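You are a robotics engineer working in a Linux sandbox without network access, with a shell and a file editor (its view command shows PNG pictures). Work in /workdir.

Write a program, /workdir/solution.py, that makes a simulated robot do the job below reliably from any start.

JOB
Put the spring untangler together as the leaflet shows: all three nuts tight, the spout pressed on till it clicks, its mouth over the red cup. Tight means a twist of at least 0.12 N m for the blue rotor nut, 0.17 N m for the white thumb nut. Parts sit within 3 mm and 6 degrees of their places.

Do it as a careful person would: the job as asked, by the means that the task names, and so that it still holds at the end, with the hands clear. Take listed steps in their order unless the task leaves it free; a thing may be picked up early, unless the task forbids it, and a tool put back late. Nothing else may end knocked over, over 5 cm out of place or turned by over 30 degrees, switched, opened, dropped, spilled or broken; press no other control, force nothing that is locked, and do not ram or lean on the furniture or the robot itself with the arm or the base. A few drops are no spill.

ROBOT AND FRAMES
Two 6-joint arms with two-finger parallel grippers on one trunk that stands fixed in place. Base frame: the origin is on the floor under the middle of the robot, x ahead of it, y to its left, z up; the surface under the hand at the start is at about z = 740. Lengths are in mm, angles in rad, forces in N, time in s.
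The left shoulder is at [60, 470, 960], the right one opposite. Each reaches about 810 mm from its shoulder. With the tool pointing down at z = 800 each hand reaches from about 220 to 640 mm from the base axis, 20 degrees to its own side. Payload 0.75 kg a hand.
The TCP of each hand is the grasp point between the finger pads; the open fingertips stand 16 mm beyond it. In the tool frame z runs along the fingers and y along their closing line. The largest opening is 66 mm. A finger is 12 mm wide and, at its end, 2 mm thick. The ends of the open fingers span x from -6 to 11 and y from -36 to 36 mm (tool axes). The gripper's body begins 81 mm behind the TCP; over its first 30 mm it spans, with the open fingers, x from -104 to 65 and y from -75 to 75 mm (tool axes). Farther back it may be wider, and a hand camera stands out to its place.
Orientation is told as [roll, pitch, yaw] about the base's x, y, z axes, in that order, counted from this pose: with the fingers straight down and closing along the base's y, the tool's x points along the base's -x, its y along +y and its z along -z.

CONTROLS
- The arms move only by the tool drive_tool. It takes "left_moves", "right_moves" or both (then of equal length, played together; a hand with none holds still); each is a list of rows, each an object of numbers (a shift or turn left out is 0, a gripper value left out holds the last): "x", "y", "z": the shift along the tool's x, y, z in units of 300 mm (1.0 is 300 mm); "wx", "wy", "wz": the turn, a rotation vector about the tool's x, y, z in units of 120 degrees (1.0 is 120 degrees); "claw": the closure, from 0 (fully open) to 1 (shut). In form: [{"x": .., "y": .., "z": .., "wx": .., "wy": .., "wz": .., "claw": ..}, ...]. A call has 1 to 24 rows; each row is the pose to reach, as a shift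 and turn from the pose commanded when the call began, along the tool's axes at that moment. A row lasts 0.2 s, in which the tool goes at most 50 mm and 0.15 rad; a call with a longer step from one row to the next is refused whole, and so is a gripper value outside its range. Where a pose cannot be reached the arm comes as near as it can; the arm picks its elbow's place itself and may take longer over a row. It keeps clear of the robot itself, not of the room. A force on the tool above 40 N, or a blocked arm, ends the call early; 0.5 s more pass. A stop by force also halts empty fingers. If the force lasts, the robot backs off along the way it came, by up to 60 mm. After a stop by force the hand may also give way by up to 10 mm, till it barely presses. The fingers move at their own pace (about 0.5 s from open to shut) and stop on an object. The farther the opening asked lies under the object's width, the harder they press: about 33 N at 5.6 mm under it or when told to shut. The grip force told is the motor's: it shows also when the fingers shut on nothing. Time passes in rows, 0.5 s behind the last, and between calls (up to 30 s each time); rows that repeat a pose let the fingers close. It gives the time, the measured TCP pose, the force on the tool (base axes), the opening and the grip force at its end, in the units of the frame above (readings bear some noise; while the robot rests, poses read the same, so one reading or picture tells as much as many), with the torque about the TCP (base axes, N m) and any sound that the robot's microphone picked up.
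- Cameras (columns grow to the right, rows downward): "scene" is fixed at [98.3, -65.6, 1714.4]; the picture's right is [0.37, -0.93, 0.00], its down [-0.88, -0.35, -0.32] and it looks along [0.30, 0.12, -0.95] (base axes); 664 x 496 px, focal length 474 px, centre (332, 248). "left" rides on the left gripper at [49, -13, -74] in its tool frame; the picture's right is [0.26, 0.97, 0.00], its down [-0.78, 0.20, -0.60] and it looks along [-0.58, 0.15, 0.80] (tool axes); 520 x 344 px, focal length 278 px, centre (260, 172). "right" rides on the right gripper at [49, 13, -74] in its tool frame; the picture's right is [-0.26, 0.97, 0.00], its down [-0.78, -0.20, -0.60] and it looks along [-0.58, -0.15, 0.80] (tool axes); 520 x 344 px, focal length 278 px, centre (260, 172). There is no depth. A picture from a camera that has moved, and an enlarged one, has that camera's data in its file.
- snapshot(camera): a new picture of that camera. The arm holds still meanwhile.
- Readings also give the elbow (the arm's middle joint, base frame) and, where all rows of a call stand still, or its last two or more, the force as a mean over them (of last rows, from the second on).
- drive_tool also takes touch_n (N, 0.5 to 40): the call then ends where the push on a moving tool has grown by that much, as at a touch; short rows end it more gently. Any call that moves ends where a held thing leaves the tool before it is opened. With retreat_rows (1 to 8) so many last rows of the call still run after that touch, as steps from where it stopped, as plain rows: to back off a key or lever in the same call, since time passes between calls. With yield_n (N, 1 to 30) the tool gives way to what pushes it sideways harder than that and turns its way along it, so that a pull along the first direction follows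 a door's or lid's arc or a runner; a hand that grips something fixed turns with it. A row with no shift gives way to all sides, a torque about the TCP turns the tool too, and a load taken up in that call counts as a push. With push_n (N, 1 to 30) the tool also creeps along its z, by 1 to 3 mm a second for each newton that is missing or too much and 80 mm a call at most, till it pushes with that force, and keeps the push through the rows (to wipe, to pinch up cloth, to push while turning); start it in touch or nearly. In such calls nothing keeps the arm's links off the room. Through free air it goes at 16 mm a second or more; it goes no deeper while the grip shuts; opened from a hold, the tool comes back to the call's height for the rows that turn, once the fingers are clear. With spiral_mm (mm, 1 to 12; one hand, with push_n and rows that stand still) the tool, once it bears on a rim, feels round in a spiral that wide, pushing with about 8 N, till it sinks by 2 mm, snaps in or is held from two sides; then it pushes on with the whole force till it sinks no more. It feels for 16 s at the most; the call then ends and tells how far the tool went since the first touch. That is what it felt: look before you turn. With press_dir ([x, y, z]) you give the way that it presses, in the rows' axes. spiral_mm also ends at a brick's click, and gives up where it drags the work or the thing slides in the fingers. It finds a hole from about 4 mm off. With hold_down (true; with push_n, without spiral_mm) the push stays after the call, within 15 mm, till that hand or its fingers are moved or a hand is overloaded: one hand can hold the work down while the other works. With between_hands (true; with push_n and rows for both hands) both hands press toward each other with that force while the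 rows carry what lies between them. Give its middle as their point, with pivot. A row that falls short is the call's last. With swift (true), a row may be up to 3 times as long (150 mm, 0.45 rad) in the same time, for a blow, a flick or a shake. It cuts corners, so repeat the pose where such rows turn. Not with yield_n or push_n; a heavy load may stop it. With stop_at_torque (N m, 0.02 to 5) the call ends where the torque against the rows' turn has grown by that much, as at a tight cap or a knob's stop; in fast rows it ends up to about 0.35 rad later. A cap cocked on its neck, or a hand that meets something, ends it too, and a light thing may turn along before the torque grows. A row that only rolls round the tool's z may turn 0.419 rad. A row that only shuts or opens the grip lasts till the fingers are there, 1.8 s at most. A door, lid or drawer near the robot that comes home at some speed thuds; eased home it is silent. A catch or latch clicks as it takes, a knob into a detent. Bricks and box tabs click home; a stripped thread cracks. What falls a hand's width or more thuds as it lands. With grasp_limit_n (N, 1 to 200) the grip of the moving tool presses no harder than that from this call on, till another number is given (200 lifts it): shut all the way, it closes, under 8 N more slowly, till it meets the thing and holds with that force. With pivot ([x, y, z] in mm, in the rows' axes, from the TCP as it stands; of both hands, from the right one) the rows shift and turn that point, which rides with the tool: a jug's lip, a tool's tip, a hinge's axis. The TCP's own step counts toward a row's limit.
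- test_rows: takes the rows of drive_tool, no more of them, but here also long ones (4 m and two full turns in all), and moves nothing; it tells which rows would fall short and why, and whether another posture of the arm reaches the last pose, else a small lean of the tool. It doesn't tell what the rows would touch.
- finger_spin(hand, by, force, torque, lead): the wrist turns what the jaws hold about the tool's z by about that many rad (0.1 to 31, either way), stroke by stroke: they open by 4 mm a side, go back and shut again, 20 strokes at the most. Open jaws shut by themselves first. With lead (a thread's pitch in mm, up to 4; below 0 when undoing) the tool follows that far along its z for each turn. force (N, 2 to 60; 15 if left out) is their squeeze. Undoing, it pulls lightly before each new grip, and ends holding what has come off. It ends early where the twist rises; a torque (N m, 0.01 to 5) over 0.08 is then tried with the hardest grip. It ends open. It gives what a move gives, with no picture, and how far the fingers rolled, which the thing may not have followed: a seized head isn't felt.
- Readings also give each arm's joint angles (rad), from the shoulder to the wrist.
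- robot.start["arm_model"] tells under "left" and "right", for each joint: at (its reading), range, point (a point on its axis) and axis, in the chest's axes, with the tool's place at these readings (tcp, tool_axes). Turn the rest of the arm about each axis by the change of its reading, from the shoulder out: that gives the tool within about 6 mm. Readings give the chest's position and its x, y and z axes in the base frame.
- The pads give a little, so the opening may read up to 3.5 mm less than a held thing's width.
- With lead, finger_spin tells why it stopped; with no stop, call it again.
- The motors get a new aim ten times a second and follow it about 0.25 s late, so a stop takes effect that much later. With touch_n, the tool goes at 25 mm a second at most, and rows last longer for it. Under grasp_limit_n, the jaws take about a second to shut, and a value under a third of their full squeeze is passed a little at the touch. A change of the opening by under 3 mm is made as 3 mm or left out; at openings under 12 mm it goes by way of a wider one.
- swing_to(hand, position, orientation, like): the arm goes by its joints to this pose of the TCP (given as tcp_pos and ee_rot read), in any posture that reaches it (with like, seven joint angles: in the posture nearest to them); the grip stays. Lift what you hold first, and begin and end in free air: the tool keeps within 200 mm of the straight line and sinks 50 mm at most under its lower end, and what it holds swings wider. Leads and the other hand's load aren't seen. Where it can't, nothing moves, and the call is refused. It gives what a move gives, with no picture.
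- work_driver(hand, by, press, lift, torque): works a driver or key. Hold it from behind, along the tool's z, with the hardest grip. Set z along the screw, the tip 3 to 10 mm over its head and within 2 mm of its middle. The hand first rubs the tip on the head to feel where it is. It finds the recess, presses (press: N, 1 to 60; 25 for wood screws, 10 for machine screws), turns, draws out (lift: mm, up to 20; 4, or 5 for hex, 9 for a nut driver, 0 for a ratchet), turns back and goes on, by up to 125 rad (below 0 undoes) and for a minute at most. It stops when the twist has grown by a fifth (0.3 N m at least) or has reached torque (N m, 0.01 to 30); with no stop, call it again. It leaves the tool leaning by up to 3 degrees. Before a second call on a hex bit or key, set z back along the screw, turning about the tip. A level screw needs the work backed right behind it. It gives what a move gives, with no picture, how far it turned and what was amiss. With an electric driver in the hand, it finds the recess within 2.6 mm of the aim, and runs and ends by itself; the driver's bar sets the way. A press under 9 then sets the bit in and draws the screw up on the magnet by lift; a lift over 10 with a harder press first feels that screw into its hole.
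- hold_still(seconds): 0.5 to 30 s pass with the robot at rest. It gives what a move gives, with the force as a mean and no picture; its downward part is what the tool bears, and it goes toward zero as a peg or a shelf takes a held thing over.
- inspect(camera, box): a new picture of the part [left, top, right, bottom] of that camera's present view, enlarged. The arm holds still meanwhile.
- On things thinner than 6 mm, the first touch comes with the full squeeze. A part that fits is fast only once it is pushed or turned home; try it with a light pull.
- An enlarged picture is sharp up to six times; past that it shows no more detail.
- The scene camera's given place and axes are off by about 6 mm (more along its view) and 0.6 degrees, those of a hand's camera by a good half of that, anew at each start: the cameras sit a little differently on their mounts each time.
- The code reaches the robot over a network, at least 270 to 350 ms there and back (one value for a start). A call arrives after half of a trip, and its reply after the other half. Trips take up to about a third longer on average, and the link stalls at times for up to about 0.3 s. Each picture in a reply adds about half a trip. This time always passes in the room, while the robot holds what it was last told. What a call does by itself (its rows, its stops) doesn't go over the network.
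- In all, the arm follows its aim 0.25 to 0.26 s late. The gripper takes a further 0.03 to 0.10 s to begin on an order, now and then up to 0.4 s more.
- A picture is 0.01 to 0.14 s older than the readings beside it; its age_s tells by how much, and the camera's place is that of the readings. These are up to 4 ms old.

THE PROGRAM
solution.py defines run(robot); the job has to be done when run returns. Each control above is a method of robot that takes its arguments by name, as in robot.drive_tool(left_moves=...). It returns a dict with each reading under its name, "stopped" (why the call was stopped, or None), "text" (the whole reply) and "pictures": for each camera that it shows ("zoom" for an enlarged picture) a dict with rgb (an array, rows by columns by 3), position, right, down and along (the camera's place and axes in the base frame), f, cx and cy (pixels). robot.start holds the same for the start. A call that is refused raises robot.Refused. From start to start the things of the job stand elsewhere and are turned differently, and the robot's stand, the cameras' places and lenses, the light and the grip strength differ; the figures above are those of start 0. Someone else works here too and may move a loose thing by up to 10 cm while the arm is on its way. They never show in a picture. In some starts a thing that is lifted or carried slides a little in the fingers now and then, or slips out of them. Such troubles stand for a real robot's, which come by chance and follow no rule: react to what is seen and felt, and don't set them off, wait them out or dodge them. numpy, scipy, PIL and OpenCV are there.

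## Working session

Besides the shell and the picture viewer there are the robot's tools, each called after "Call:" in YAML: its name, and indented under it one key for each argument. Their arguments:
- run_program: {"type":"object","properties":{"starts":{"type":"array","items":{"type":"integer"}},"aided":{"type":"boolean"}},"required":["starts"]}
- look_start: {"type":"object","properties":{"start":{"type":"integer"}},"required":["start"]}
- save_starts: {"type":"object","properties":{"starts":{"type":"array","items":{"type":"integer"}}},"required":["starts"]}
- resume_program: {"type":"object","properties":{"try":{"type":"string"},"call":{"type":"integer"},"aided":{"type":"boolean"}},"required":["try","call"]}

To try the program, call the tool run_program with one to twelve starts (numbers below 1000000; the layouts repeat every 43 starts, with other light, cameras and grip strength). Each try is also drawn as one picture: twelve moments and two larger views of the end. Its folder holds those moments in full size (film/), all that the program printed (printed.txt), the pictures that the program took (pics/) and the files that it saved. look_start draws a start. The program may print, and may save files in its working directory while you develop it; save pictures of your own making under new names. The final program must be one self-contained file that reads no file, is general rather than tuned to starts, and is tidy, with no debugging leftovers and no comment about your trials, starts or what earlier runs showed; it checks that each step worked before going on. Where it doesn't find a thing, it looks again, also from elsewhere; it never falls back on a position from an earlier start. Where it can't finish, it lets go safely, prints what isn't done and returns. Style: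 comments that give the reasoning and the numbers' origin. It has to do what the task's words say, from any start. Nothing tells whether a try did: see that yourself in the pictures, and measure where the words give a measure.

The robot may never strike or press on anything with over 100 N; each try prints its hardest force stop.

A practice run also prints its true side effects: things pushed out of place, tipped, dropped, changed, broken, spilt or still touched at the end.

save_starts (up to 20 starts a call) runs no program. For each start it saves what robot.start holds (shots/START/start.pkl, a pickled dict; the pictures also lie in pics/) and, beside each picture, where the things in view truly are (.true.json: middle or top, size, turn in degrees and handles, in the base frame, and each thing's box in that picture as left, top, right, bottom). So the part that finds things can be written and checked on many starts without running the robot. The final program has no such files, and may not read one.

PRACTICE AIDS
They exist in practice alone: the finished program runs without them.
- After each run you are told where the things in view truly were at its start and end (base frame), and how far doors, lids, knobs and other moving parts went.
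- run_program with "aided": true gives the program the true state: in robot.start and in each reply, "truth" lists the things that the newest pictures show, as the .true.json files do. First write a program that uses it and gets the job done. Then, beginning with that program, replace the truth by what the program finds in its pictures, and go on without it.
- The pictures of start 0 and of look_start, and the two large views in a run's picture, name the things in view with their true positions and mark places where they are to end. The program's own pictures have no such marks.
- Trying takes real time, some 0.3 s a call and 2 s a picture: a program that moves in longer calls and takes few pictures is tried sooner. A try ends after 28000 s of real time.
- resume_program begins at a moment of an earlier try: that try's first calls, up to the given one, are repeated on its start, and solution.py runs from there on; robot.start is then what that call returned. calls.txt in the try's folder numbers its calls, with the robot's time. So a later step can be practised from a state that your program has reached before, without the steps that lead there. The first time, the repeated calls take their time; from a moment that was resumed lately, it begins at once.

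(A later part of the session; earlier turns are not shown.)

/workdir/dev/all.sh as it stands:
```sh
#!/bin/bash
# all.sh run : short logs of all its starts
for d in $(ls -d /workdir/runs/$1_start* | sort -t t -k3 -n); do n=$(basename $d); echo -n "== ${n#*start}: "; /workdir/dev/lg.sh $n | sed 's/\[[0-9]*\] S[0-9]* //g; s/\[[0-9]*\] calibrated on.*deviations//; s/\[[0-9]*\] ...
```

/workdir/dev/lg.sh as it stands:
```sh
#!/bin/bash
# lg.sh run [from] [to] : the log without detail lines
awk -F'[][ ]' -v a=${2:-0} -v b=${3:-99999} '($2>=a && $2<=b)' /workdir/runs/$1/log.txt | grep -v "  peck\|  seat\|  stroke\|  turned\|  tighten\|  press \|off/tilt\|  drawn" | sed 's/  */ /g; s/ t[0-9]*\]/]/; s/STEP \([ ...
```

```bash
cd /workdir && dev/all.sh 032 1400; cat runs/032_start21/printed.txt; cat runs/032_start30/trace.txt | cut -c1-200 | head -30
```

```text
== 20:  [153] drag [-54 26] mm l [179] drum can't be taken off rotor mv rotor l mv blue nut l [434] no hand can get at drum [477] no hand can get at drum [519] no hand can get at drum [552] no hand can get at drum mv white nut l mv white nut r [1142] pass left hand mv funnel r [1272] END at step 14 of 14 
== 21:  mv white nut l [169] there is no room for fingers at white nut mv white nut l [207] white nut isn't where it was mv white nut l [242] there is no room for fingers at white nut mv white nut l [277] there is no room for fingers at white nut mv white nut l [308] fingers didn't close on white nut as they should mv white nut l [344] there is no room for fingers at white nut [345] END at step 2 of 14 
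== 22:  mv blue nut r mv white nut r mv cup r [223] drag [-131 -100] mm r [254] drag [-83 -80] mm r mv spout l mv lid l [897] pass right hand mv funnel r [986] funnel isn't where it was [1059] END at step 14 of 14 
== 23:  mv rotor l [166] drag [-99 48] mm l mv spout r mv blue nut r mv white nut l mv white nut r [710] white nut isn't where it was mv white nut r [976] pass left hand mv funnel r [1108] END at step 14 of 14 
== 24:  mv rotor l mv lid l mv lid l [212] drag [-130 121] mm l mv lid l mv lid l [283] drag [-109 101] mm l mv blue nut r mv white nut l mv white nut r [906] cup lay badly in fingers [978] pass left hand [1092] END at step 14 of 14 
== 25:  mv blue nut l mv lid l [200] drag [-127 128] mm l mv white nut r mv white nut r [669] white nut isn't where it was mv white nut r [913] pass left hand [1042] END at step 14 of 14 
== 26:  mv rotor l [147] rotor isn't where it was mv blue nut l [192] drag [-110 27] mm l [218] drag [-51 18] mm l mv spout l [811] pass left hand [924] END at step 14 of 14 
== 27:  mv lid l [163] drag [-68 111] mm l [251] blue nut isn't where it was mv white nut r [790] pass left hand [901] END at step 14 of 14 
== 28:  [141] drag [-102 41] mm l mv rotor r mv blue nut r mv white nut r mv white nut r [816] pass left hand [932] END at step 14 of 14 
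== 29:  mv drum l mv blue nut r mv white nut r mv spout r [246] drag [-153 -73] mm r [486] drum isn't where it was mv white nut l [912] pass right hand [1011] END at step 14 of 14 
== 30: [0] Traceback (most recent call last): [0] END at step 0 of 14 
== 31:  mv blue nut l mv lid l mv white nut l mv spout r [252] drag [-117 94] mm l mv white nut r [848] pass left hand [857] spout doesn't show in other hand [863] pass left hand [981] END at step 14 of 14 
[345 t458] END at step 2 of 14
[0] # STEP 0 calibrate the cameras on the base
[0] # Traceback (most recent call last):
  File "solution.py", line 2896, in go_on
    if not job.persist(steps[k][1]): break
           ~~~~~~~~~~~^^^^^^^^^^^^^
  File "solution.py", line 2749, in persist
    step()
    ~~~~^^
  File "solution.py", line 1886, in calibrate
    if self.search([self.base]):
       ~~~~~~~~~~~^^^^^^^^^^^^^
  File "solution.py", line 1839, in search
    self.park(arm)
    ~~~~~~~~~^^^^^
  File "solution.py", line 1640, in park
    self.travel(arm, PARKED[arm.hand])
    ~~~~~~~~~~~^^^^^^^^^^^^^^^^^^^^^^^
  File "solution.py", line 1631, in travel
    room = self.room(extra=[self.outline(other)])
  File "solution.py", line 1581, in room
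    return Room(self.clutter.points(), PLATFORM, *extra,
                ~~~~~~~~~~~~~~~~~~~^^
  File "solution.py", line 1439, in points
    free, on_table = self.levels == 0, self.inland() > 5
                                       ~~~~~~~~~~~^^
  File "solution.py", line 1421, in inland
    hull = ConvexHull(self.xy[top]).equations
           ~~~~~~~~~~^^^^^^^^^^^^^^
  File "scipy/spatial/_qhull.pyx", line 2492, in scipy.spatial._qhull.ConvexHull.__init__
  File "scipy/spatial/_qhull.pyx", line 280, in scipy.spatial._qhull._Qhull.__init__
```

```bash
cd /workdir && cat src/60_bench.py
```

```text
# ------------------------------------------------------------------------- moving and looking

PARKED = {hand: pose((250, -400 * MIRROR[hand], 1100), DOWN) for hand in HANDS}
# The table within the arms' reach, in cells that one enlarged picture shows sharply enough.
CELLS = [np.array([(x + dx, y + dy, TABLE) for dx, dy in product((0, 160), (0, 190))])
         for x, y in product(range(190, 660, 160), range(-370, 380, 190))]
LOOKOUTS = [np.array([x, y, TABLE]) for y, x in product((30, 240, -200), (530, 320))]


def log(*words):
    print(*words, flush=True)


class Bench:
    """What is known of the table, how the arms move over it, and how things are found on it."""

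    def __init__(self, robot):
        self.rig = Rig(robot)
        self.arms = self.rig.arms
        self.base, self.board, self.parts = Part("base"), Part("board"), make_parts()
        self.clutter = Clutter()
        self.clutter.carve(self.rig.lenses["scene"])
        self.course = []                              # poses that the base is about to go through
        self.mirages = []                             # where a close look didn't find a part
        self.doubts = set()                           # to be told at the end
        self.rng, self.calibrated = np.random.default_rng(0), False

    # What stands where.

    def holder(self, part):
        return next((a for a in self.arms.values() if a.holding and a.holding[0] is part), None)

    def other(self, arm):
        return next(a for a in self.arms.values() if a is not arm)

    def watcher(self, point):
        """The arm that is to look at a point: the nearer one, unless its view is blocked."""
        return min(self.arms.values(),
                   key=lambda arm: (bool(arm.holding), norm(point - SHOULDER[arm.hand])))

    def loose(self):
        return [p for p in self.parts if not p.fitted and p.T is not None and not self.holder(p)]

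    def body(self, part):
        """A part's shape; for the base, together with all that has been fitted to it."""
        return alone(part.name) + [(p.shape, raised(p.place, p.height)) for p in self.parts
                                   if p.fitted and part is self.base]

    def things(self, without=()):
        """(part, pose) of all that has a model and isn't in a hand."""
        things = [(p, p.T) for p in (self.base, self.board, *self.loose()) if p.T is not None]
        if self.base not in without:
            things += [(p, self.base.T @ raised(p.place, p.height)) for p in self.parts if p.fitted]
        return [(p, T) for p, T in things if p not in without]

    def room(self, without=(), extra=()):
        return Room(self.clutter.points(), PLATFORM, *extra,
                    *(apply(T, skin(p.name)) for p, T in self.things(without)))

    def site(self):
        """Where the base is going to stand."""
        return self.course[-1] if self.course else self.base.T

    def later_room(self, part, without=(), extra=()):
        """The room as it will be when this part's turn comes."""
        turns = [k for k, p in enumerate(self.parts) if p.name == part.name]
        built = [apply(self.site() @ p.place, skin(p.name)) for p in self.parts[:turns[-1]]]
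        built.append(smeared(apply(self.site(), skin("base")), 8 * bool(self.course)))
        return self.room([part, self.base, *self.parts[:turns[0]], *without], [*built, *extra])

    def load(self, arm):
        """The gripper's points and those of what it holds."""
        cloud = gripper(round(arm.opening))
        if arm.holding:
            part, H = arm.holding
            points = apply(H, skin(part.name)[::5])
            cloud = np.vstack([cloud, np.c_[points, np.ones(len(points))]])
        return cloud

    def outline(self, arm):
        return apply(arm.tool(), self.load(arm)[:, :3])

    # Moving.

    def checked(self, arm, reply):
        if arm.holding:
            self.feel_held(arm, "left the tool" in (reply["stopped"] or ""))
        if reply["stopped"]:
            raise Trouble(f"the {arm.hand} arm was stopped: {reply['stopped']}")

    def feel_held(self, arm, gone=False):
        """The fingers close up when a thing leaves them."""
        part = arm.holding[0]
        if gone or arm.opening < max(0.3, 0.5 * part.hold.width - 2):
            arm.holding, part.T = None, None
            part.astray = norm((arm.tool() - self.base.T)[:2, 3]) < 150
            arm.open_to(part.hold.opening, grasp_limit_n=200)
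            raise Trouble(f"the {part.name} has slipped out of the fingers")

    def travel(self, arm, T):
        other, parking = self.other(arm), T is PARKED[arm.hand]
        if not parking and not other.holding:
            self.park(other)
        goal = arm.joints(T)
        if goal is None:
            raise Trouble(f"the {arm.hand} arm can't reach there")
        room = self.room(extra=[self.outline(other)])
        path, short = route(arm, goal, room, self.load(arm))
        if short > 9 and not parking:
            raise Trouble(f"the {arm.hand} arm has no clear way")
        self.checked(arm, arm.follow(path, speed=26.0 if arm.holding or short > 9 else 36.0))
        arm.correct_aim(path)

    def park(self, arm):
        if norm(gap(arm.tool(), PARKED[arm.hand])[:3]) > 60:
            self.travel(arm, PARKED[arm.hand])

    def slide(self, arm, T, speed=12.0):
        self.checked(arm, arm.slide(T, speed))

    def lower(self, arm, T):
        """Goes down to T in short stages, or until the hand stops following.

        The joints are soft, so an aim a few mm beyond a contact presses with a few newtons.
        """
        stalls = 0
        for _ in range(14):
            left = (arm.tool() - T)[2, 3]
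            if left < 0.5 or stalls == 2:
                break
            self.slide(arm, raised(T, left - min(7.0, left + 2) - 2 * stalls), speed=3.0)
            stalls = stalls + 1 if left - (arm.tool() - T)[2, 3] < 0.8 else 0

    def viewpoints(self, arm, target, count):
        """Postures high over the table from which the target shows just beyond the fingers."""
        mount, room, found = camera_mount(arm.hand), self.room(), []
        ray = mount[:3, :3] @ unit((0, -0.22, 1))
        for _ in range(20000):
            eye = self.rng.uniform((240, -330, 1030), (560, 330, 1160))
            R, sight = rz(self.rng.uniform(-PI, PI)) @ DOWN, unit(target - eye)
            R = turn(unit(np.cross(R @ ray, sight)) * np.arccos(R @ ray @ sight)) @ R
            T = pose(eye - R @ mount[:3, 3], R)
            cost, q = strain(arm, T)
            if cost < 6 and T[2, 3] > 970 and room.clearance(T, self.load(arm), 45) > 40:
                found.append(q)
                if len(found) == count:
                    return np.array(found)
        raise Trouble(f"the {arm.hand} arm has nowhere to look from")

    def look_from_above(self, arm, target):
        """Each time from a new place: the nearest to the target of a few."""
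        tools = [arm.tool(q) for q in self.viewpoints(arm, target, 4)]
        self.travel(arm, min(tools, key=lambda T: norm(T[:3, 3] - target)))

    # Looking at a thing that is believed to be somewhere.

    def close_view(self, camera, part, T, cov, margin, earlier=()):
        """A new close-up, and the part fitted to it and to any earlier ones."""
        picture = self.rig.close_up(camera, apply(T, skin(part.name)[::20]), margin)
        if picture is None:
            return None, Fit(T, np.zeros((6, 6)), 0.0, 0.0, 0)
        others = [(p.shape, A) for p, A in self.things([part]) if norm((A - T)[:3, 3]) < 200]
        for arm in self.arms.values():
            if arm.holding and arm.holding[0] is not part:
                others.append((arm.holding[0].shape, arm.tool() @ arm.holding[1]))
            if arm.holding and arm.hand != camera:
                others.append((fingers_shape(round(arm.opening)), arm.tool()))
        # The rotor's disc fits at any turn, so its blades are tried all round.
        turns = ROUND[:6] if part.name == "rotor" and part in self.loose() else ROUND[:1]
        fits = [(T @ S, fit([picture, *earlier], self.body(part), T @ S, cov, others)) for S in turns]
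        T, found = max(fits, key=lambda tried: tried[1].edges + 0.02 * (tried is fits[0]))
        if not earlier:
            found.T = tempered(part.name, found, T, cov, picture.pose[:3, 3])
        return picture, found

    def update(self, arm, part, shift):
        """Brings a loose part's pose up to date; tells whether it showed."""
        for cov, margin in ((resting(part, part.T, shift), 6 + 2 * shift),
                            (resting(part, part.T, 9, height=7, tilt=5), 30)):
            found = self.close_view(arm.hand, part, part.T, cov, margin)[1]
            if convincing(part.name, found):
                part.T = levelled(part.name, found.T)
                return True
        return False

    def look_at(self, arm, part, shift):
        if part is self.base:
            self.check_base(arm, shift)
        elif not self.update(arm, part, shift):
            self.doubt_place(part)
            raise Trouble(f"the {part.name} isn't where it was")

    def doubt_place(self, part):
        """The part has to be found anew, and near here only a hand's camera will be believed."""
        self.mirages.append((part.name, middle_of(part.name, part.T)))
        part.T = None

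    def look_at_base(self, arm, shift):
        """Fits the base to new pictures until it holds still; tells whether it showed."""
        for _ in range(5):
            before, cov = self.base.T, spread([shift, shift, 0.2], [0.1, 0.1, 0.7 * shift])
            found = self.close_view(arm.hand, self.base, before, cov, 3 * shift)[1]
            if found.edges < 0.48 or found.count < 60:
                return False
            # It stands level on the table, and what counts is where its upper end is.
            self.base.T = flat(*apply(found.T, 90 * UP)[:2], yaw_of(found.T), before[2, 3])
            moved = norm(gap(before, self.base.T) * (1, 1, 0, 0, 0, 80))
            if max(shift, moved) < 2:
                break
            shift = max(min(shift, moved / 2), 0.8)
        return True

    def check_base(self, arm, shift):
        """Brings the base's pose up to date; if it doesn't show from here, the hand goes up."""
        if not self.look_at_base(arm, shift):
            self.find_base(arm)

    def find_base(self, arm):
        """From above all of the base shows, so that a wrong match is told from the right one."""
        if arm.holding:                               # that would block the view
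            self.park(arm)
            arm = self.other(arm)
        for k in range(5):
            if k == 2 and self.search([self.base]):
                break
            self.look_from_above(arm, apply(self.base.T, (34, 0, 90)))
            if self.look_at_base(arm, 9.0):
                return
        raise Trouble("the base is nowhere to be seen")

    def measure_held(self, arm, camera=None):
        """Finds how the part really lies in the fingers; tells whether it showed."""
        self.feel_held(arm)
        part, H = arm.holding
        T, pads = arm.tool() @ H, arm.tool() @ pose((PAD_X, 0, 10))
        # It can slide and turn between the pads far more than across them.
        for shift, degrees in (((1.2, 0.5, 1.2), (2, 3, 2)), ((4, 1, 4), (5, 14, 6))):
            cov = spinless(part, seen_from(pads, T, shift, degrees))
            picture, found = self.close_view(camera or arm.hand, part, T, cov, 8 + 3 * shift[0])
            if found.count >= 20 and found.edges > 0.45:
                arm.holding = part, inv(arm.tool(None if camera else picture.q)) @ found.T
                return True
        return False

    # Searching the table.

    def grounded(self, part, T, eye):
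        """One view tells little of distance: T is moved along the line of sight until the thing
        rests on the table, the peg board or the base's plate."""
        if perched(part.name, T):
            return T
        points = apply(T, skin(part.name))
        floor = np.full(len(points), TABLE)
        for slab, top in ((self.board, 12), (self.base, 10)):
            if slab.T is not None and part in self.parts:
                normals, limits, _ = slab.shape.blocks[0]
                below = apply(inv(slab.T), points) * (1, 1, 0) + 5 * UP
                floor[(below @ normals.T < limits - 3).all(1)] = TABLE + top
        ray = eye - middle_of(part.name, T)
        return pose(ray / ray[2] * (floor - points[:, 2]).max()) @ T

    def identify(self, camera, part, guesses):
        """Tries the best guesses for each resting attitude on close-ups; the winner or None."""
        name, size, tried, best = part.name, size_of(part.name), [], (0.72, None)
        alike = Room(*(apply(T, skin(p.name)) for p, T in self.things([part])
                       if colour_of(p.name) == colour_of(name) and p in self.parts))
        # From afar, the same thing would be mistaken for the part again.
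        wrong = [at for kind, at in self.mirages if kind == name and camera == "scene"]
        guesses = sorted((guess for guess in guesses
                          if all(norm(middle_of(name, guess[2]) - at) > 9 + 0.4 * size for at in wrong)),
                         key=lambda guess: -guess[0])
        for merit, rest, T in guesses:
            middle, near = middle_of(name, T), [at for k, at in tried if k == rest]
            if (merit < 0.55 * guesses[0][0] or len(near) == (2 if rest else 4)
                    or any(norm(middle - at) < size for at in near)
                    or alike.tree.query(middle)[0] < 8.5):
                continue
            tried.append((rest, middle))
            T = self.grounded(part, T, self.rig.camera_pose(camera)[:3, 3])
            cov = resting(part, T, 2 + 0.06 * size, height=3, tilt=14 if name == "spout" else 1)
            picture, found = self.close_view(camera, part, T, cov, 14)
            if name == "spout":                       # its outline changes as it tilts
                picture, found = self.close_view(camera, part, found.T, 0.4 * cov, 14)
            if convincing(name, found):
                # Upside down, a thing shows only some of the same edges, and those fit as well.
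                merit = found.merit + 0.12 * (rest <= 0) - 0.6 * spill(picture, name, found.T)
                if merit > best[0]:
                    best = merit, self.grounded(part, levelled(name, found.T), picture.pose[:3, 3])
        return best[1]

    def search_on_top(self, part):
        """Looks for a dropped part on the untangler: about its own place, or lying on top."""
        place = self.base.T @ part.place
        level = LID_TOP if part.name == "cup" else part.place[2, 3]
        cell = apply(self.base.T, level * UP) + [*product((-35, 35), (-35, 35), [0])]
        arm = self.watcher(place[:3, 3])
        self.look_from_above(arm, place[:3, 3])
        picture = self.rig.close_up(arm.hand, cell, 50)
        guesses = scan(picture, part.name, self.body(part), cell) if picture else []
        guesses.append((max([0.3] + [merit for merit, *_ in guesses]), -1,
                        raised(place, min(part.entry / 2, 6))))
        part.T = self.identify(arm.hand, part, guesses)

    def search(self, parts):
        """Looks for things all over the table, with the scene camera and then with the hands'
        from one place after another. Returns those that it doesn't find."""
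        # What may lie on top of others, or carry them, comes first.
        missing = sorted(parts, key=lambda part: part.name not in ("base", "board", "spout"))
        for target in [None, *LOOKOUTS]:
            if not missing:
                break
            if target is None:
                camera, cells = "scene", CELLS
                for arm in self.arms.values():
                    self.park(arm)
            else:
                arm = self.watcher(target)
                camera, cells = arm.hand, [c for c in CELLS if norm(c.mean(0) - target) < 240]
                self.look_from_above(arm, target)
                arm.open_to(WIDEST)
            guesses = {part.name: [] for part in missing}
            for cell in cells:
                picture = self.rig.close_up(camera, np.vstack([cell, cell + 50 * UP]), 30)
                if picture is not None:
                    self.clutter.carve(picture)
                    for name, part in {part.name: part for part in missing}.items():
                        guesses[name] += scan(picture, name, self.body(part), cell)
            for part in missing[:]:
                T = self.identify(camera, part, guesses[part.name])
                if T is not None:
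                    part.T = T
                    self.clutter.explain(apply(T, skin(part.name)))
                    missing.remove(part)
        return missing

    # Calibration.

    def base_view(self, picture, shift, degrees):
        """The base as a camera that may be this far off shows it, first wide, then enlarged."""
        B = self.base.T
        cov = seen_from(picture.pose, B, shift, degrees) + spread((10, 10, 3), (0.5, 0.5, 2))
        found = fit([picture], alone("base"), B, cov)
        picture.cache.clear()
        if found.edges > 0.45:
            picture = self.rig.close_up(picture.camera, apply(found.T, skin("base")[::50]), 10)
            found = fit([picture], alone("base"), found.T,
                        np.linalg.inv(0.1 * found.information + np.linalg.inv(cov)))
            picture.cache.clear()
            if found.edges > 0.58:
                return [(picture, inv(picture.pose) @ found.T, found.information)]
        return []

    def finger_view(self, arm, picture):
        tool, blinds, picture.blinds = arm.tool(picture.q), picture.blinds, []
        found = fit([picture], [(fingers_shape(picture.opening), np.eye(4))], tool,
                    seen_from(picture.pose, tool, 4, 0.3) + spread(0.01, 0.01))
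        picture.blinds = blinds
        return [(picture, inv(picture.pose) @ found.T, found.information)] * (found.edges > 0.85)

    def calibrate(self):
        """Each hand camera looks at the base from eight sides, and at its own fingers."""
        if self.search([self.base]):
            raise Trouble("the base is nowhere to be seen")
        scene_views, base_views, finger_views, wide = [], [], [], []
        for arm in self.arms.values():
            postures = self.viewpoints(arm, apply(self.base.T, (34, 0, 70)), 120)
            scaled, chosen, views = postures / postures.std(0), [0], []
            while len(chosen) < 8:                    # as unlike as can be
                apart = np.linalg.norm(scaled[:, None] - scaled[chosen], axis=2).min(1)
                chosen.append(apart.argmax())
            for k, q in enumerate(sorted(postures[chosen], key=lambda q: q[5])):
                # An arm may be in the scene camera's way, so it tries until it has a good view.
                scene_views = scene_views or self.base_view(self.rig.snapshot("scene"), 6, 0.6)
                self.travel(arm, arm.tool(q))
                arm.open_to((WIDEST, 48)[k % 2])
                wide.append(self.rig.snapshot(arm.hand))
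                finger_views += self.finger_view(arm, wide[-1])
                views += self.base_view(wide[-1], 8, 2.5)
            if len(views) < 6:
                raise Trouble(f"the {arm.hand} camera doesn't make out the base")
            base_views += views
        self.base.T, misses = self.rig.calibrate(scene_views + base_views, finger_views, self.base.T)
        log(f"calibrated on {len(scene_views)} + {len(base_views)} + {len(finger_views)} views, "
            f"which miss by {np.median(misses):.1f} to {misses.max():.1f} standard deviations")
        if np.quantile(misses, 0.8) > 6:
            raise Trouble("the views of the base disagree")
        self.clutter, self.calibrated = Clutter(), True
        for picture in wide:
            self.rig.place(picture)
            self.clutter.carve(picture)
            picture.cache.clear()
        self.clutter.carve(self.rig.snapshot("scene"))
        self.clutter.explain(apply(self.base.T, skin("base")))
```

```bash
cd /workdir && cat src/50_room.py; ls runs/032_start30 runs/032_start30/pics
```

```text
# ------------------------------------------------------------------------------- keeping clear

@lru_cache(maxsize=None)
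def gripper(opening):
    """Points on the gripper in the tool frame, each with the radius that it stands for."""
    fingers, hand = fingers_shape(opening), hand_shape().skin(13)
    near, far = fingers.skin(3), fingers.skin(7)
    fingers = np.vstack([near[near[:, 2] > -6], far[far[:, 2] <= -6]])
    return np.vstack([np.c_[fingers, np.where(fingers[:, 2] > -6, 0, 1.5)],
                      np.c_[hand, np.full(len(hand), 6.0)]])


class Room:
    """Obstacles as a cloud of points."""

    def __init__(self, *clouds):
        self.tree = cKDTree(np.vstack([[(0, 0, -1000)], *clouds]), balanced_tree=False)

    def clearance(self, T, cloud, most=20.0):
        d = self.tree.query(apply(T, cloud[:, :3]), distance_upper_bound=most + 6)[0]
        return min(float((d - cloud[:, 3]).min()), most)


def smeared(points, mm):
    """Where a thing's points may come to lie if it ends up this far from where it is meant to."""
    return np.vstack([points[k % 2::2] + rz(k * PI / 3) @ (mm, 0, 0) for k in range(6)])


def above_table(T, cloud):
    return float((cloud[:, :3] @ T[2, :3] - cloud[:, 3]).min()) + T[2, 3] - TABLE


class Clutter:
    """Whatever has no model, as a height map. A spot is free once any camera has seen the green
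    table through it, and a thing reaches up only as far as such free spots let it."""
    CELL, LEVELS = 5.0, np.arange(2.0, 270, 8)

    def __init__(self):
        self.xy = np.stack(np.mgrid[150:760:self.CELL, -600:520:self.CELL], -1)
        self.levels = np.full(self.xy.shape[:2], len(self.LEVELS))
        self.paper = np.zeros(self.levels.shape, bool)

    def carve(self, picture):
        def shows(mask, xy, z):
            seen = apply(inv(picture.pose), np.c_[xy, np.full(len(xy), TABLE + z)])
            uv = picture.pixels(seen)
            ok = (seen[:, 2] > 20) & picture.inside(uv, 0)
            ok[ok] = mask[tuple(uv[ok].round().astype(int).T[::-1])]
            return ok
        green = ndimage.binary_erosion(picture.colour("green") > 0.6)
        for k, z in enumerate(self.LEVELS):
            cells = self.levels > k
            self.levels[cells] = np.where(shows(green, self.xy[cells], z), k, self.levels[cells])
        pale = shows(picture.colour("white") > 0.5, self.xy.reshape(-1, 2), 0)
        self.paper |= pale.reshape(self.paper.shape)

    def explain(self, points, margin=9.0):
        """Takes out the cells under a thing that has a model."""
        hull = ConvexHull(points[:, :2]).equations
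        self.levels[(self.xy @ hull[:, :2].T + hull[:, 2] < margin).all(-1)] = 0

    def depth(self, free):
        return ndimage.distance_transform_edt(~free) * self.CELL

    def inland(self):
        """How far each spot lies within the table's edge. The table's side is green too, which
        puts the edge up to 10 mm too far out."""
        top = ndimage.binary_opening(self.levels == 0, np.ones((5, 5)))
        hull = ConvexHull(self.xy[top]).equations
        return -(self.xy @ hull[:, :2].T + hull[:, 2]).max(-1) - 7

    def cells(self, points):
        """Indices into the map."""
        ij = ((points[..., :2] - self.xy[0, 0]) / self.CELL).round().astype(int)
        return tuple(np.moveaxis(ij.clip(0, np.array(self.levels.shape) - 1), -1, 0))

    def space(self, points):
        """A map of how far each spot is from these points and from the table's edge."""
        taken = np.zeros((2, *self.levels.shape), bool)
        taken[0][self.cells(points)] = taken[1][self.cells(points[points[:, 2] > TABLE + 60])] = True
        # The gripper needs more room beside tall things. Cells that were never seen to be free
        # are mostly shadows of things that have a model, so those count for less.
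        return np.min([self.depth(taken[0]), self.depth(taken[1]) - 12,
                       self.depth(self.levels > 0) + 10, self.inland()], axis=0)

    def points(self):
        free, on_table = self.levels == 0, self.inland() > 5
        # The leaflets are the wide pale things; they are tents, 265 high with sides of slope 3.
        leaflet = ndimage.binary_opening(self.paper & ~free & (free.sum(0) > 10), np.ones((22, 22)))
        leaflet = ndimage.binary_dilation(leaflet, iterations=3)
        depth = self.depth(free)
        limit = np.where(leaflet, 10 + 3 * depth, np.minimum(30 + 6 * depth, 130) * on_table)
        height = np.minimum(np.r_[0, self.LEVELS + 4][self.levels], limit)
        height *= ndimage.binary_opening(~free, np.ones((2, 2)))      # single cells are grain
        # Thin things such as springs show smaller than they are.
        wide = ndimage.binary_dilation(ndimage.binary_opening(~free, np.ones((12, 12))), iterations=3)
        height = np.maximum(height, ndimage.maximum_filter((height + 4) * (height > 0) * ~wide, 3))
        lowest = ndimage.minimum_filter(height, 3)
        out = [np.c_[self.xy[height > 0], TABLE + height[height > 0]]]
        for z in self.LEVELS:
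            side = (lowest <= z) & (z < height)
            out.append(np.c_[self.xy[side], np.full(side.sum(), TABLE + z)])
        return np.vstack(out)


# The front edge of the robot's own platform, which stands 90 mm above the table.
PLATFORM = np.mgrid[150:196:9, -600:601:9, 790:836:9].reshape(3, -1).T.astype(float)


def strain(arm, T, like=None):
    """How awkward it is for the arm to hold the tool at T (inf if it can't), and the posture."""
    q = arm.joints(T, like)
    if q is None or q[4] < 0.25 or abs(q[3]) > 1.45 or abs(q[5]) > 2.9:
        return np.inf, None
    # Near full stretch the arm's friction is felt many times over along its reach.
    stretch = norm(T[:3, 3] - HAND * T[:3, 2] - SHOULDER[arm.hand])
    if stretch > 597:
        return np.inf, None
    lean = np.arccos(np.clip(-T[2, 2], -1, 1))
    return ((max(stretch - 500, 0) / 45) ** 2 + (lean / 0.55) ** 2 + q[3] ** 2
            + (q[5] / 3.5) ** 2), q


def backed(T, distance):
    return T @ pose((0, 0, -distance))


def raised(T, height):
    return pose((0, 0, height)) @ T


def route(arm, goal, room, cloud):
    """Joint postures to `goal` by the lowest way that keeps 20 mm clear, or less near its ends;
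    and by how much the best way falls short of that."""
    def lifted(q, height):
        T = arm.tool(q)
        if T[2, 3] >= height:
            return []
        axis, path = unit(np.cross(UP, SHOULDER[arm.hand] - T[:3, 3])), []
        for z in np.linspace(T[2, 3], height, int((height - T[2, 3]) / 50) + 2)[1:]:
            for lean in np.arange(0, 0.8, 0.04):      # high up, the wrist doesn't reach as far out
                up = pose((*T[:2, 3], z), turn(lean * axis) @ T[:3, :3])
                if norm(up[:3, 3] - HAND * up[:3, 2] - SHOULDER[arm.hand]) < 598:
                    break
            q = arm.joints(up, q)
            if q is None:
                break
            path.append(q)
        return path

    def clear(q):
        T = arm.tool(q)
        return min(room.clearance(T, cloud), above_table(T, cloud))
    ends = [(arm.tool(q), clear(q) - 2) for q in (arm.q, goal)]
    best = -np.inf, None
    for height in (0, 840, 890, 940, 990, 1040, 1100, 1160):
        corners = [arm.q, *lifted(arm.q, height), *lifted(goal, height)[::-1], goal]
        path = [q for a, b in zip(corners, corners[1:])
                for q in np.linspace(a, b, int(abs((b - a) * (3, 3, 2, 1, 1, 0.6)).max() / 0.1) + 2)[1:]]
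        spare = 0.0
        for q in path:
            wanted = min([19] + [c + 0.2 * norm(arm.tool(q)[:3, 3] - T[:3, 3]) for T, c in ends])
            spare = min(spare, clear(q) - wanted)
            if spare < best[0]:
                break
        if spare > best[0]:
            best = spare, path
        if spare >= 0:
            break
    return best[1], -best[0]
runs/032_start30:
film
film.png
log.txt
pics
printed.txt
solution.py
state_0.pkl
trace.txt

runs/032_start30/pics:
000_left.json
000_left.png
000_right.json
000_right.png
000_scene.json
000_scene.png
```

View /workdir/runs/032_start30/film.png

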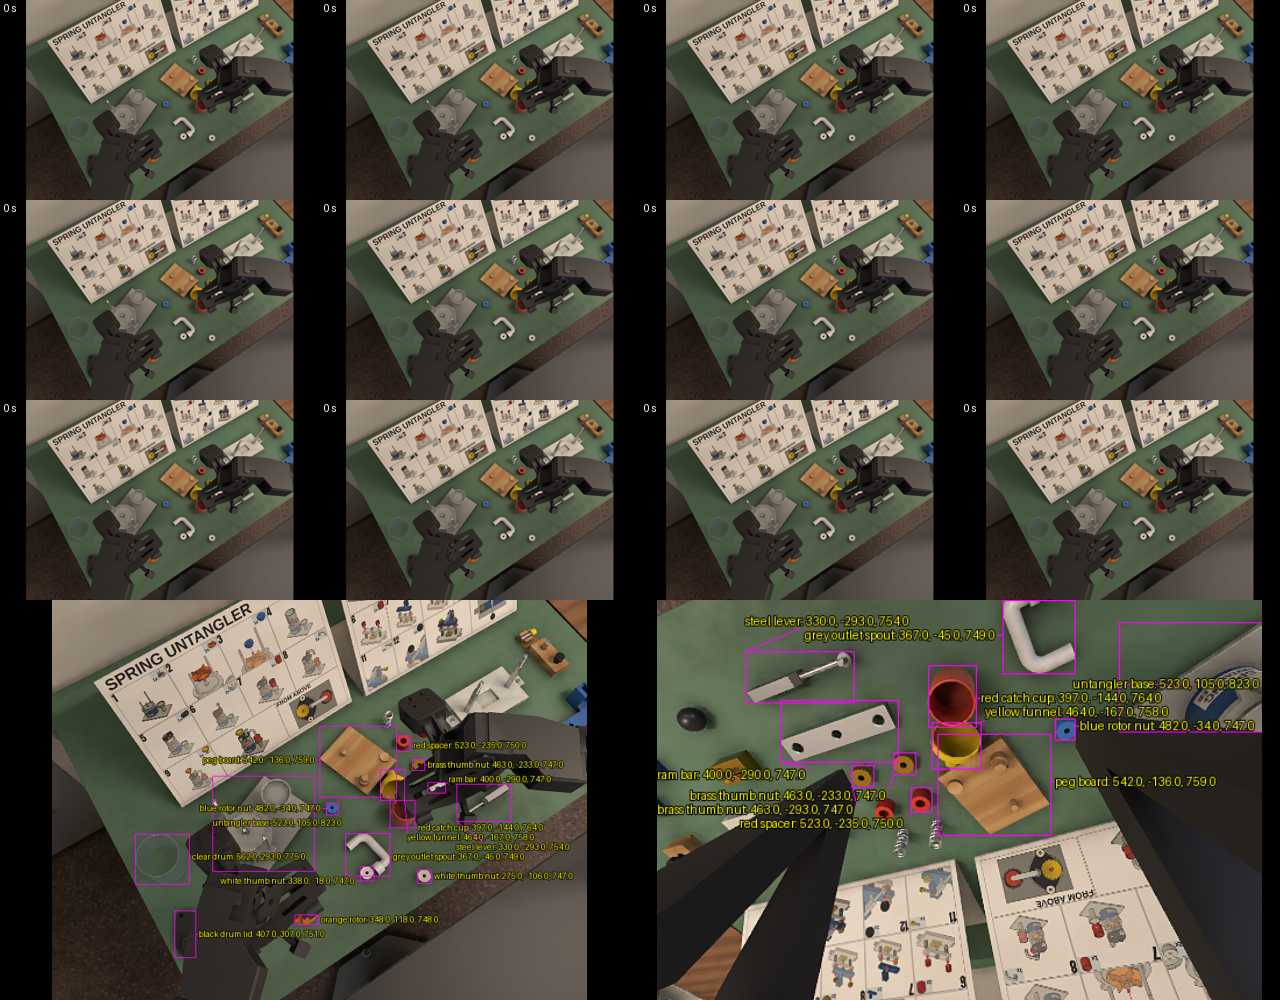

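```bash
cd /workdir && cat src/30_vision.py
```

```text
# -------------------------------------------------------------------------------------- vision

# Colours are told in log(R/G), log(B/G) and log brightness. The table's green, the commonest colour
# of any view, gives each camera's cast: neutral grey lies this far from it.
GREY_FROM_GREEN = np.array([0.24, 0.17, 0.0])
# Hue (degrees), its half width and the least strength of each paint in that plane.
PAINTS = {"orange": (-52, 16, 0.62), "red": (-8, 18, 0.5), "yellow": (-83, 12, 0.85),
          "blue": (139, 28, 0.35), "green": (-143, 20, 0.17), "wood": (-55, 18, 0.3)}
WAYS = 8                                              # edge directions that are told apart


def ramp(v, low, high):
    return np.clip((v - low) / (high - low), 0, 1)


def log_colour(rgb):
    v = np.log(cv2.GaussianBlur(rgb.astype(np.float32), (0, 0), 0.9) + 6)
    return np.dstack([v[..., 0] - v[..., 1], v[..., 2] - v[..., 1], v.mean(2)])


def table_colour(rgb):
    """The table's log colour and the share of the picture that it fills."""
    v = log_colour(rgb)
    green = (v[..., 0] < -0.07) & (v[..., 1] < -0.13) & (v[..., 2] > 3.5)
    return (np.median(v[green], axis=0), green.mean()) if green.any() else (None, 0.0)


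class Picture:
    def __init__(self, data, green, camera=None):
        self.rgb, self.f, self.green, self.camera = data["rgb"], float(data["f"]), green, camera
        self.q = self.opening = None                  # of the arm that carries the camera
        self.centre = np.array([data["cx"], data["cy"]]) - 0.5
        self.size = np.array(self.rgb.shape[1::-1])
        axes = np.array([data["right"], data["down"], data["along"]]).T
        self.told = pose(data["position"], Rotation.from_matrix(axes).as_matrix())
        self.pose = self.told                         # replaced by the calibrated pose
        self.blinds = []                              # (shape, pose in the camera's frame)
        self.cache = {}
        self.grain = float(np.median(np.linalg.norm(self.soft[2:] - self.soft[:-2], axis=2))) / 2

    @property
    def soft(self):
        """The picture smoothed; the square root evens out the grain between light and dark."""
        if "soft" not in self.cache:
            self.cache["soft"] = np.sqrt(cv2.GaussianBlur(self.rgb.astype(np.float32), (0, 0), 0.9) + 4)
        return self.cache["soft"]

    def pixels(self, in_camera):
        return self.centre + self.f * in_camera[..., :2] / np.maximum(in_camera[..., 2:], 1.0)

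    def project(self, points):
        return self.pixels(apply(inv(self.pose), points))

    def inside(self, uv, margin=3):
        return ((uv >= margin) & (uv <= self.size - 1 - margin)).all(-1)

    def colour(self, name):
        """How well each pixel matches a colour, 0 to 1."""
        if "hue" not in self.cache:
            v = log_colour(self.rgb) - (self.green + GREY_FROM_GREEN).astype(np.float32)
            self.cache["hue"] = (np.arctan2(v[..., 1], v[..., 0]) / DEG,
                                 np.hypot(v[..., 0], v[..., 1]), v[..., 2])
        if name not in self.cache:
            hue, strength, light = self.cache["hue"]

            def near(middle, width):
                return ramp(abs((hue - middle + 180) % 360 - 180), 1.4 * width, 0.8 * width)
            if name in PAINTS:
                middle, width, least = PAINTS[name]
                match = near(middle, width) * ramp(strength, 0.6 * least, 1.1 * least)
            elif name == "glass":                     # the drum turns the green behind it bluish
                match = near(172, 22) * ramp(strength, 0.07, 0.13) * ramp(strength, 0.45, 0.3)
            else:
                low, high = {"grey": (-0.5, -0.2), "white": (-0.1, 0.3), "dark": (-0.1, -0.4)}[name]
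                match = ramp(strength, 0.2, 0.11) * ramp(light, low, high)
            self.cache[name] = match.astype(np.float32)
        return self.cache[name]

    def evidence(self, blur, colours):
        """Maps of edge strength for each direction, then of the colours, at half size."""
        if "ways" not in self.cache:
            gx, gy = (cv2.Sobel(self.soft, -1, *d, ksize=5) / 128 for d in ((1, 0), (0, 1)))
            xx, xy, yy = ((a * b).sum(2) for a, b in ((gx, gx), (gx, gy), (gy, gy)))
            xx, xy, yy = (cv2.GaussianBlur(m, (0, 0), 1.0) for m in (xx, xy, yy))
            scale = xx + yy + (0.03 + 1.5 * self.grain) ** 2
            self.cache["ways"] = [
                np.maximum(((xx - yy) * c + 2 * xy * s) / scale, 0) ** 2
                for c, s in np.float32([(np.cos(a), np.sin(a)) for a in np.arange(WAYS) * 2 * PI / WAYS])]
        key = (blur, tuple(colours))
        if key not in self.cache:
            def smooth(m, sigma):
                half = cv2.resize(m.astype(np.float32), None, fx=0.5, fy=0.5,
                                  interpolation=cv2.INTER_AREA)
                return cv2.GaussianBlur(half, (0, 0), max(sigma / 2, 0.3))
            # Busy backgrounds such as the leaflet have edges everywhere: only the excess counts.
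            busy = smooth(np.mean(self.cache["ways"], axis=0), 10)
            maps = [(smooth(m, blur) - busy) * (1 + blur / 4) for m in self.cache["ways"]]
            maps += [smooth(self.colour(name), blur / 2) - 0.3 for name in colours]
            self.cache[key] = np.pad(np.array(maps), ((0, 0), (1, 1), (1, 1)))
        return self.cache[key]

    def look_up(self, maps, layer, uv):
        u = np.clip(uv[..., 0] * 0.5 + 1.25, 0, maps.shape[2] - 1).astype(np.int32)
        v = np.clip(uv[..., 1] * 0.5 + 1.25, 0, maps.shape[1] - 1).astype(np.int32)
        return maps[layer, v, u]

    def crossings(self, uv, normal, reach):
        """Edge strength along each normal, out to `reach` pixels either way."""
        steps = np.arange(-reach - 1, reach + 2)[None, :, None]
        along, total = np.c_[-normal[:, 1], normal[:, 0]], 0
        for side in (-3, -1.5, 0, 1.5, 3):
            at = (uv[:, None] + steps * normal[:, None] + side * along[:, None]).astype(np.float32)
            total = total + cv2.remap(self.soft, at[..., 0], at[..., 1], cv2.INTER_CUBIC,
                                      borderMode=cv2.BORDER_REPLICATE)
        return np.linalg.norm(total[:, 2:] - total[:, :-2], axis=2) / 10


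class Sight:
    """What one picture should show of a body: a list of (shape, pose on the body)."""

    def __init__(self, picture, body, T, others=()):
        self.picture = picture
        self.to_camera = inv(picture.pose) @ T
        eye = inv(self.to_camera)[:3, 3]
        solids = [(s, inv(A), -0.3) for s, A in body]
        solids += [(s, inv(A) @ T, 1.0) for s, A in others]
        solids += [(s, inv(A) @ self.to_camera, 1.5) for s, A in picture.blinds]

        def shown(P, own=True):
            in_camera = apply(self.to_camera, P)
            ok = (in_camera[:, 2] > 15) & picture.inside(picture.pixels(in_camera))
            for shape, A, grow in solids[0 if own else len(body):]:
                ok[ok] = ~shape.hides(apply(A, P[ok]), apply(A, eye), grow)
            return ok
        edges = [(s.edges(apply(inv(A), eye)), A) for s, A in body]
        P = np.vstack([apply(A, p) for (p, _), A in edges])
        tangents = np.vstack([t @ A[:3, :3].T for (_, t), A in edges])
        ok = shown(P)
        self.points, self.in_camera = P[ok], apply(self.to_camera, P[ok])
        self.uv = picture.pixels(self.in_camera)
        t = picture.pixels(apply(self.to_camera, P[ok] + 0.05 * tangents[ok])) - self.uv
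        self.normal = np.c_[t[:, 1], -t[:, 0]] / (np.linalg.norm(t, axis=1, keepdims=True) + 1e-12)
        spots = np.vstack([apply(A, s.spots) for s, A in body])
        facing = np.vstack([s.spot_normals @ A[:3, :3].T for s, A in body])
        any_side = ~facing.any(1)
        ok = np.where(any_side, shown(spots, own=False), shown(spots + 0.5 * facing)
                      & ((facing * (eye - spots)).sum(1) > 0.15 * norm(eye)))
        self.spots = spots[ok]
        self.colours = [c for c, k in zip(sum((s.colours for s, _ in body), []), ok) if k]

    def slopes(self):
        """Pixels that each edge point moves along its normal for a six-vector of the body."""
        c, n = self.in_camera, self.normal
        g = np.c_[n / c[:, 2:], -(n * c[:, :2]).sum(1) / c[:, 2] ** 2] @ self.to_camera[:3, :3]
        return self.picture.f * np.c_[g, np.cross(self.points, g)]

    def offsets(self, sigma):
        """Distance to the likeliest edge along each normal, and a weight (0 where none shows)."""
        reach = int(2.5 * sigma + 2)
        E = self.picture.crossings(self.uv, self.normal, reach)
        steps, middle = np.arange(1 - reach, reach), E[:, 1:-1]
        floor = 0.015 + 1.2 * self.picture.grain
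        peak = (middle >= E[:, :-2]) & (middle > E[:, 2:]) & (middle > floor)
        merit = peak * np.sqrt(np.minimum(middle, 0.5)) * np.exp(-0.5 * (steps / sigma) ** 2)
        i, j = np.arange(len(E)), merit.argmax(1)
        a, b, c = E[i, j], E[i, j + 1], E[i, j + 2]
        found = merit.max(1) > 0
        between = np.where(found, 0.5 * (a - c) / np.minimum(a - 2 * b + c, -1e-9), 0)
        return steps[j] + between, found * ramp(b, 0.5 * floor, 0.15 + 2 * floor)

    def merit(self, R, p, blur):
        """Evidence for the body moved by each of the turns R and shifts p."""
        names = sorted(set(self.colours))
        skip = max(1, len(self.points) // 220)
        n = self.normal[::skip]
        layer = np.r_[np.round(np.arctan2(n[:, 1], n[:, 0]) / PI * WAYS) % WAYS,
                      [WAYS + names.index(c) for c in self.colours]].astype(int)
        weight = np.r_[np.full(len(n), 1 / max(len(n), 1)),
                       np.full(len(self.spots), 0.6 / max(len(self.spots), 8))]
        P = np.vstack([self.points[::skip], self.spots]).astype(np.float32)
        C = self.to_camera
        moved = P @ (C[:3, :3] @ R).transpose(0, 2, 1).astype(np.float32)
        moved += apply(C, p)[:, None].astype(np.float32)
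        maps = self.picture.evidence(blur, names)
        return self.picture.look_up(maps, layer, self.picture.pixels(moved)) @ weight

    def paint_match(self):
        if not len(self.spots):
            return 0.0
        uv = self.picture.pixels(apply(self.to_camera, self.spots)).round().astype(int)
        return float(np.mean([self.picture.colour(c)[v, u] for c, (u, v) in zip(self.colours, uv)]))


class Fit:
    """A fitted pose. `edges` is the share of its edges found, `paint` that of its colours."""

    def __init__(self, T, information, edges, paint, count):
        self.T, self.information = T, information
        self.edges, self.paint, self.count = edges, paint, count
        self.merit = edges + 0.4 * paint


def settle(pictures, body, T, prior, cov, others=(), sigmas=(3, 2, 1.5, 1.2, 1)):
    """Robust least squares on the edges nearest to where the pose T puts them."""
    stiff = np.linalg.inv(cov)
    for sigma in sigmas:
        sights = [s for s in (Sight(p, body, T, others) for p in pictures) if len(s.points)]
        if not sights:
            return Fit(T, np.zeros((6, 6)), 0.0, 0.0, 0)
        d, w = (np.concatenate(v) for v in zip(*(s.offsets(sigma) for s in sights)))
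        J, x, off = np.vstack([s.slopes() for s in sights]), np.zeros(6), gap(T, prior)
        for _ in range(4):
            # Neighbouring points err together, so each counts as good to about 1.5 px only.
            weight = 0.45 * w / (1 + ((d - J @ x) / (0.6 * sigma)) ** 2)
            information = J.T @ (weight[:, None] * J)
            x = np.linalg.solve(information + stiff, J.T @ (weight * d) + stiff @ off)
        T = T @ nudge(x)
    found = np.exp(-0.5 * ((d - J @ x) / 0.9) ** 2) * np.minimum(2 * w, 1)
    return Fit(T, information, float(found.mean()), np.mean([s.paint_match() for s in sights]),
               len(d))


def fit(pictures, body, prior, cov, others=(), rivals=3):
    """The body's pose near `prior`: a population search on blurred evidence, then `settle`."""
    sights = [s for s in (Sight(p, body, prior, others) for p in pictures) if len(s.points) > 8]
    if not sights:
        return Fit(prior, np.zeros((6, 6)), 0.0, 0.0, 0)
    root = np.linalg.cholesky(cov)
    moves = np.vstack([s.slopes() for s in sights]) @ root
    # Steps are scaled so that each direction moves the edges by about the present blur.
    power, axes = np.linalg.eigh(moves.T @ moves / len(moves))
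    reach = np.sqrt(power.clip(1e-9))
    rng = np.random.default_rng(0)
    z = np.vstack([np.zeros(6), 1.3 * rng.normal(size=(min(int(60 * reach[-1]) + 200, 2500), 6))])
    for blur in [b for b in (12, 6, 3) if b < reach[-1]] + [1.5]:
        for size in (1.0, 0.6, 0.35):
            x = z @ root.T
            merit = sum(s.merit(turn(x[:, 3:]), x[:, :3], blur) for s in sights) / len(sights)
            z = z[np.argsort(0.003 * (z * z).sum(1) - merit)]
            best = []                                 # unlike leaders, so that rivals stay alive
            for candidate in z[:200]:
                if len(best) < 12 and all(norm((candidate - b) @ axes * reach) > size * blur
                                          for b in best):
                    best.append(candidate)
            best = np.array(best)
            step = np.minimum(size * blur / reach, 0.6) * rng.normal(size=(420, 6))
            parents = (len(best) * rng.random(420) ** 2).astype(int)
            z = np.vstack([best, best[parents] + step @ axes.T])
    starts = [prior @ nudge(root @ b) for b in best[:1]]
    starts += [prior @ nudge(root @ b) for b in best[1:]
               if norm((b - best[0]) @ axes * reach) > 2][:rivals - 1]
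    rough = [settle(pictures, body, T, prior, cov, others, (2.5, 1.5)) for T in starts]
    return settle(pictures, body, max(rough, key=lambda f: f.merit).T, prior, cov, others,
                  (1.5, 1.2, 1))


def tempered(name, found, prior, cov, eye):
    """One picture tells distance only by apparent size, and an edge may show 0.3 mm off. So along
    the line of sight the prior gets back some of the say that the fit has taken from it."""
    ray = apply(inv(found.T), eye) - middle_of(name, np.eye(4))
    noise = spread(0.1, 0.1)
    noise[:3, :3] += np.outer(ray, ray) * (0.6 / np.ptp(skin(name)[:, :2], axis=0).min()) ** 2
    stiff, kept = np.linalg.inv(cov), np.linalg.inv(np.eye(6) + found.information @ noise)
    return found.T @ nudge(np.linalg.solve(kept @ found.information + stiff,
                                           (np.eye(6) - kept) @ stiff @ gap(found.T, prior)))


def scan(picture, name, body, cell):
    """(merit, rest, pose) of the likeliest ways in which a thing rests with its middle in this cell."""
    middle, radius = cell.mean(0), size_of(name)
    scale, blur = picture.f / norm(middle - picture.pose[:3, 3]), 1.2 + 0.08 * radius
    spots = np.mgrid[cell[0, 0]:cell[-1, 0]:1.4 * blur, cell[0, 1]:cell[-1, 1]:1.4 * blur,
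                     middle[2]:middle[2] + 0.5].reshape(3, -1).T
    uv = picture.project(spots + UP * skin(name)[:, 2].mean() * (name != "spout"))
    spots, uv = spots[picture.inside(uv)], uv[picture.inside(uv)].astype(int)
    if name != "drum":                                # its colour depends on what is behind it
        colour = picture.colour(colour_of(name))
        near, far = (cv2.blur(colour, (int(k * radius * scale) + 1,) * 2)[uv[:, 1], uv[:, 0]]
                     for k in (1.4, 5))
        spots = spots[(near > 0.12) & ((far < 0.55) | (radius > 30))]     # else it is the leaflet
    found = []
    for number, rest in enumerate(RESTS[name] if len(spots) else []):
        still = name not in SAME and abs(rest[2, 2]) > 0.99
        for yaw in np.arange(0, 1 if still else 90 if name == "rotor" else 360, 10) * DEG:
            T = flat(*spots.mean(0)[:2], yaw, middle[2]) @ rest
            sight, shifts = Sight(picture, body, T), (spots - spots.mean(0))
            if len(sight.points) > 8:
                merit = sight.merit(np.eye(3)[None].repeat(len(spots), 0), shifts @ T[:3, :3],
                                    round(blur * scale, 0) + 0.5)
                for _ in range(2):
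                    k = merit.argmax()
                    found.append((merit[k], number, pose(shifts[k]) @ T))
                    merit[np.linalg.norm(spots - spots[k], axis=1) < radius] = -np.inf
    return found


def spill(picture, name, T):
    """The share of a thing's colour just outside its outline: high on a patch that is too big."""
    uv = picture.project(apply(T, skin(name))).astype(np.int32)
    outside = cv2.fillConvexPoly(np.ones(picture.rgb.shape[:2], np.uint8), cv2.convexHull(uv), 0)
    mm = cv2.distanceTransform(outside, cv2.DIST_L2, 3) * norm((T - picture.pose)[:3, 3]) / picture.f
    ring = (mm > 2) & (mm < 7)
    return float(picture.colour(colour_of(name))[ring].mean()) if ring.any() else 0.0


def alone(name):
    return [(SHAPES[name], np.eye(4))]


def seen_from(camera, T, shift, degrees):
    """What a camera's pose error means as an error of the body at T."""
    A = adjoint(inv(T) @ camera)
    return A @ spread(shift, degrees) @ A.T
```

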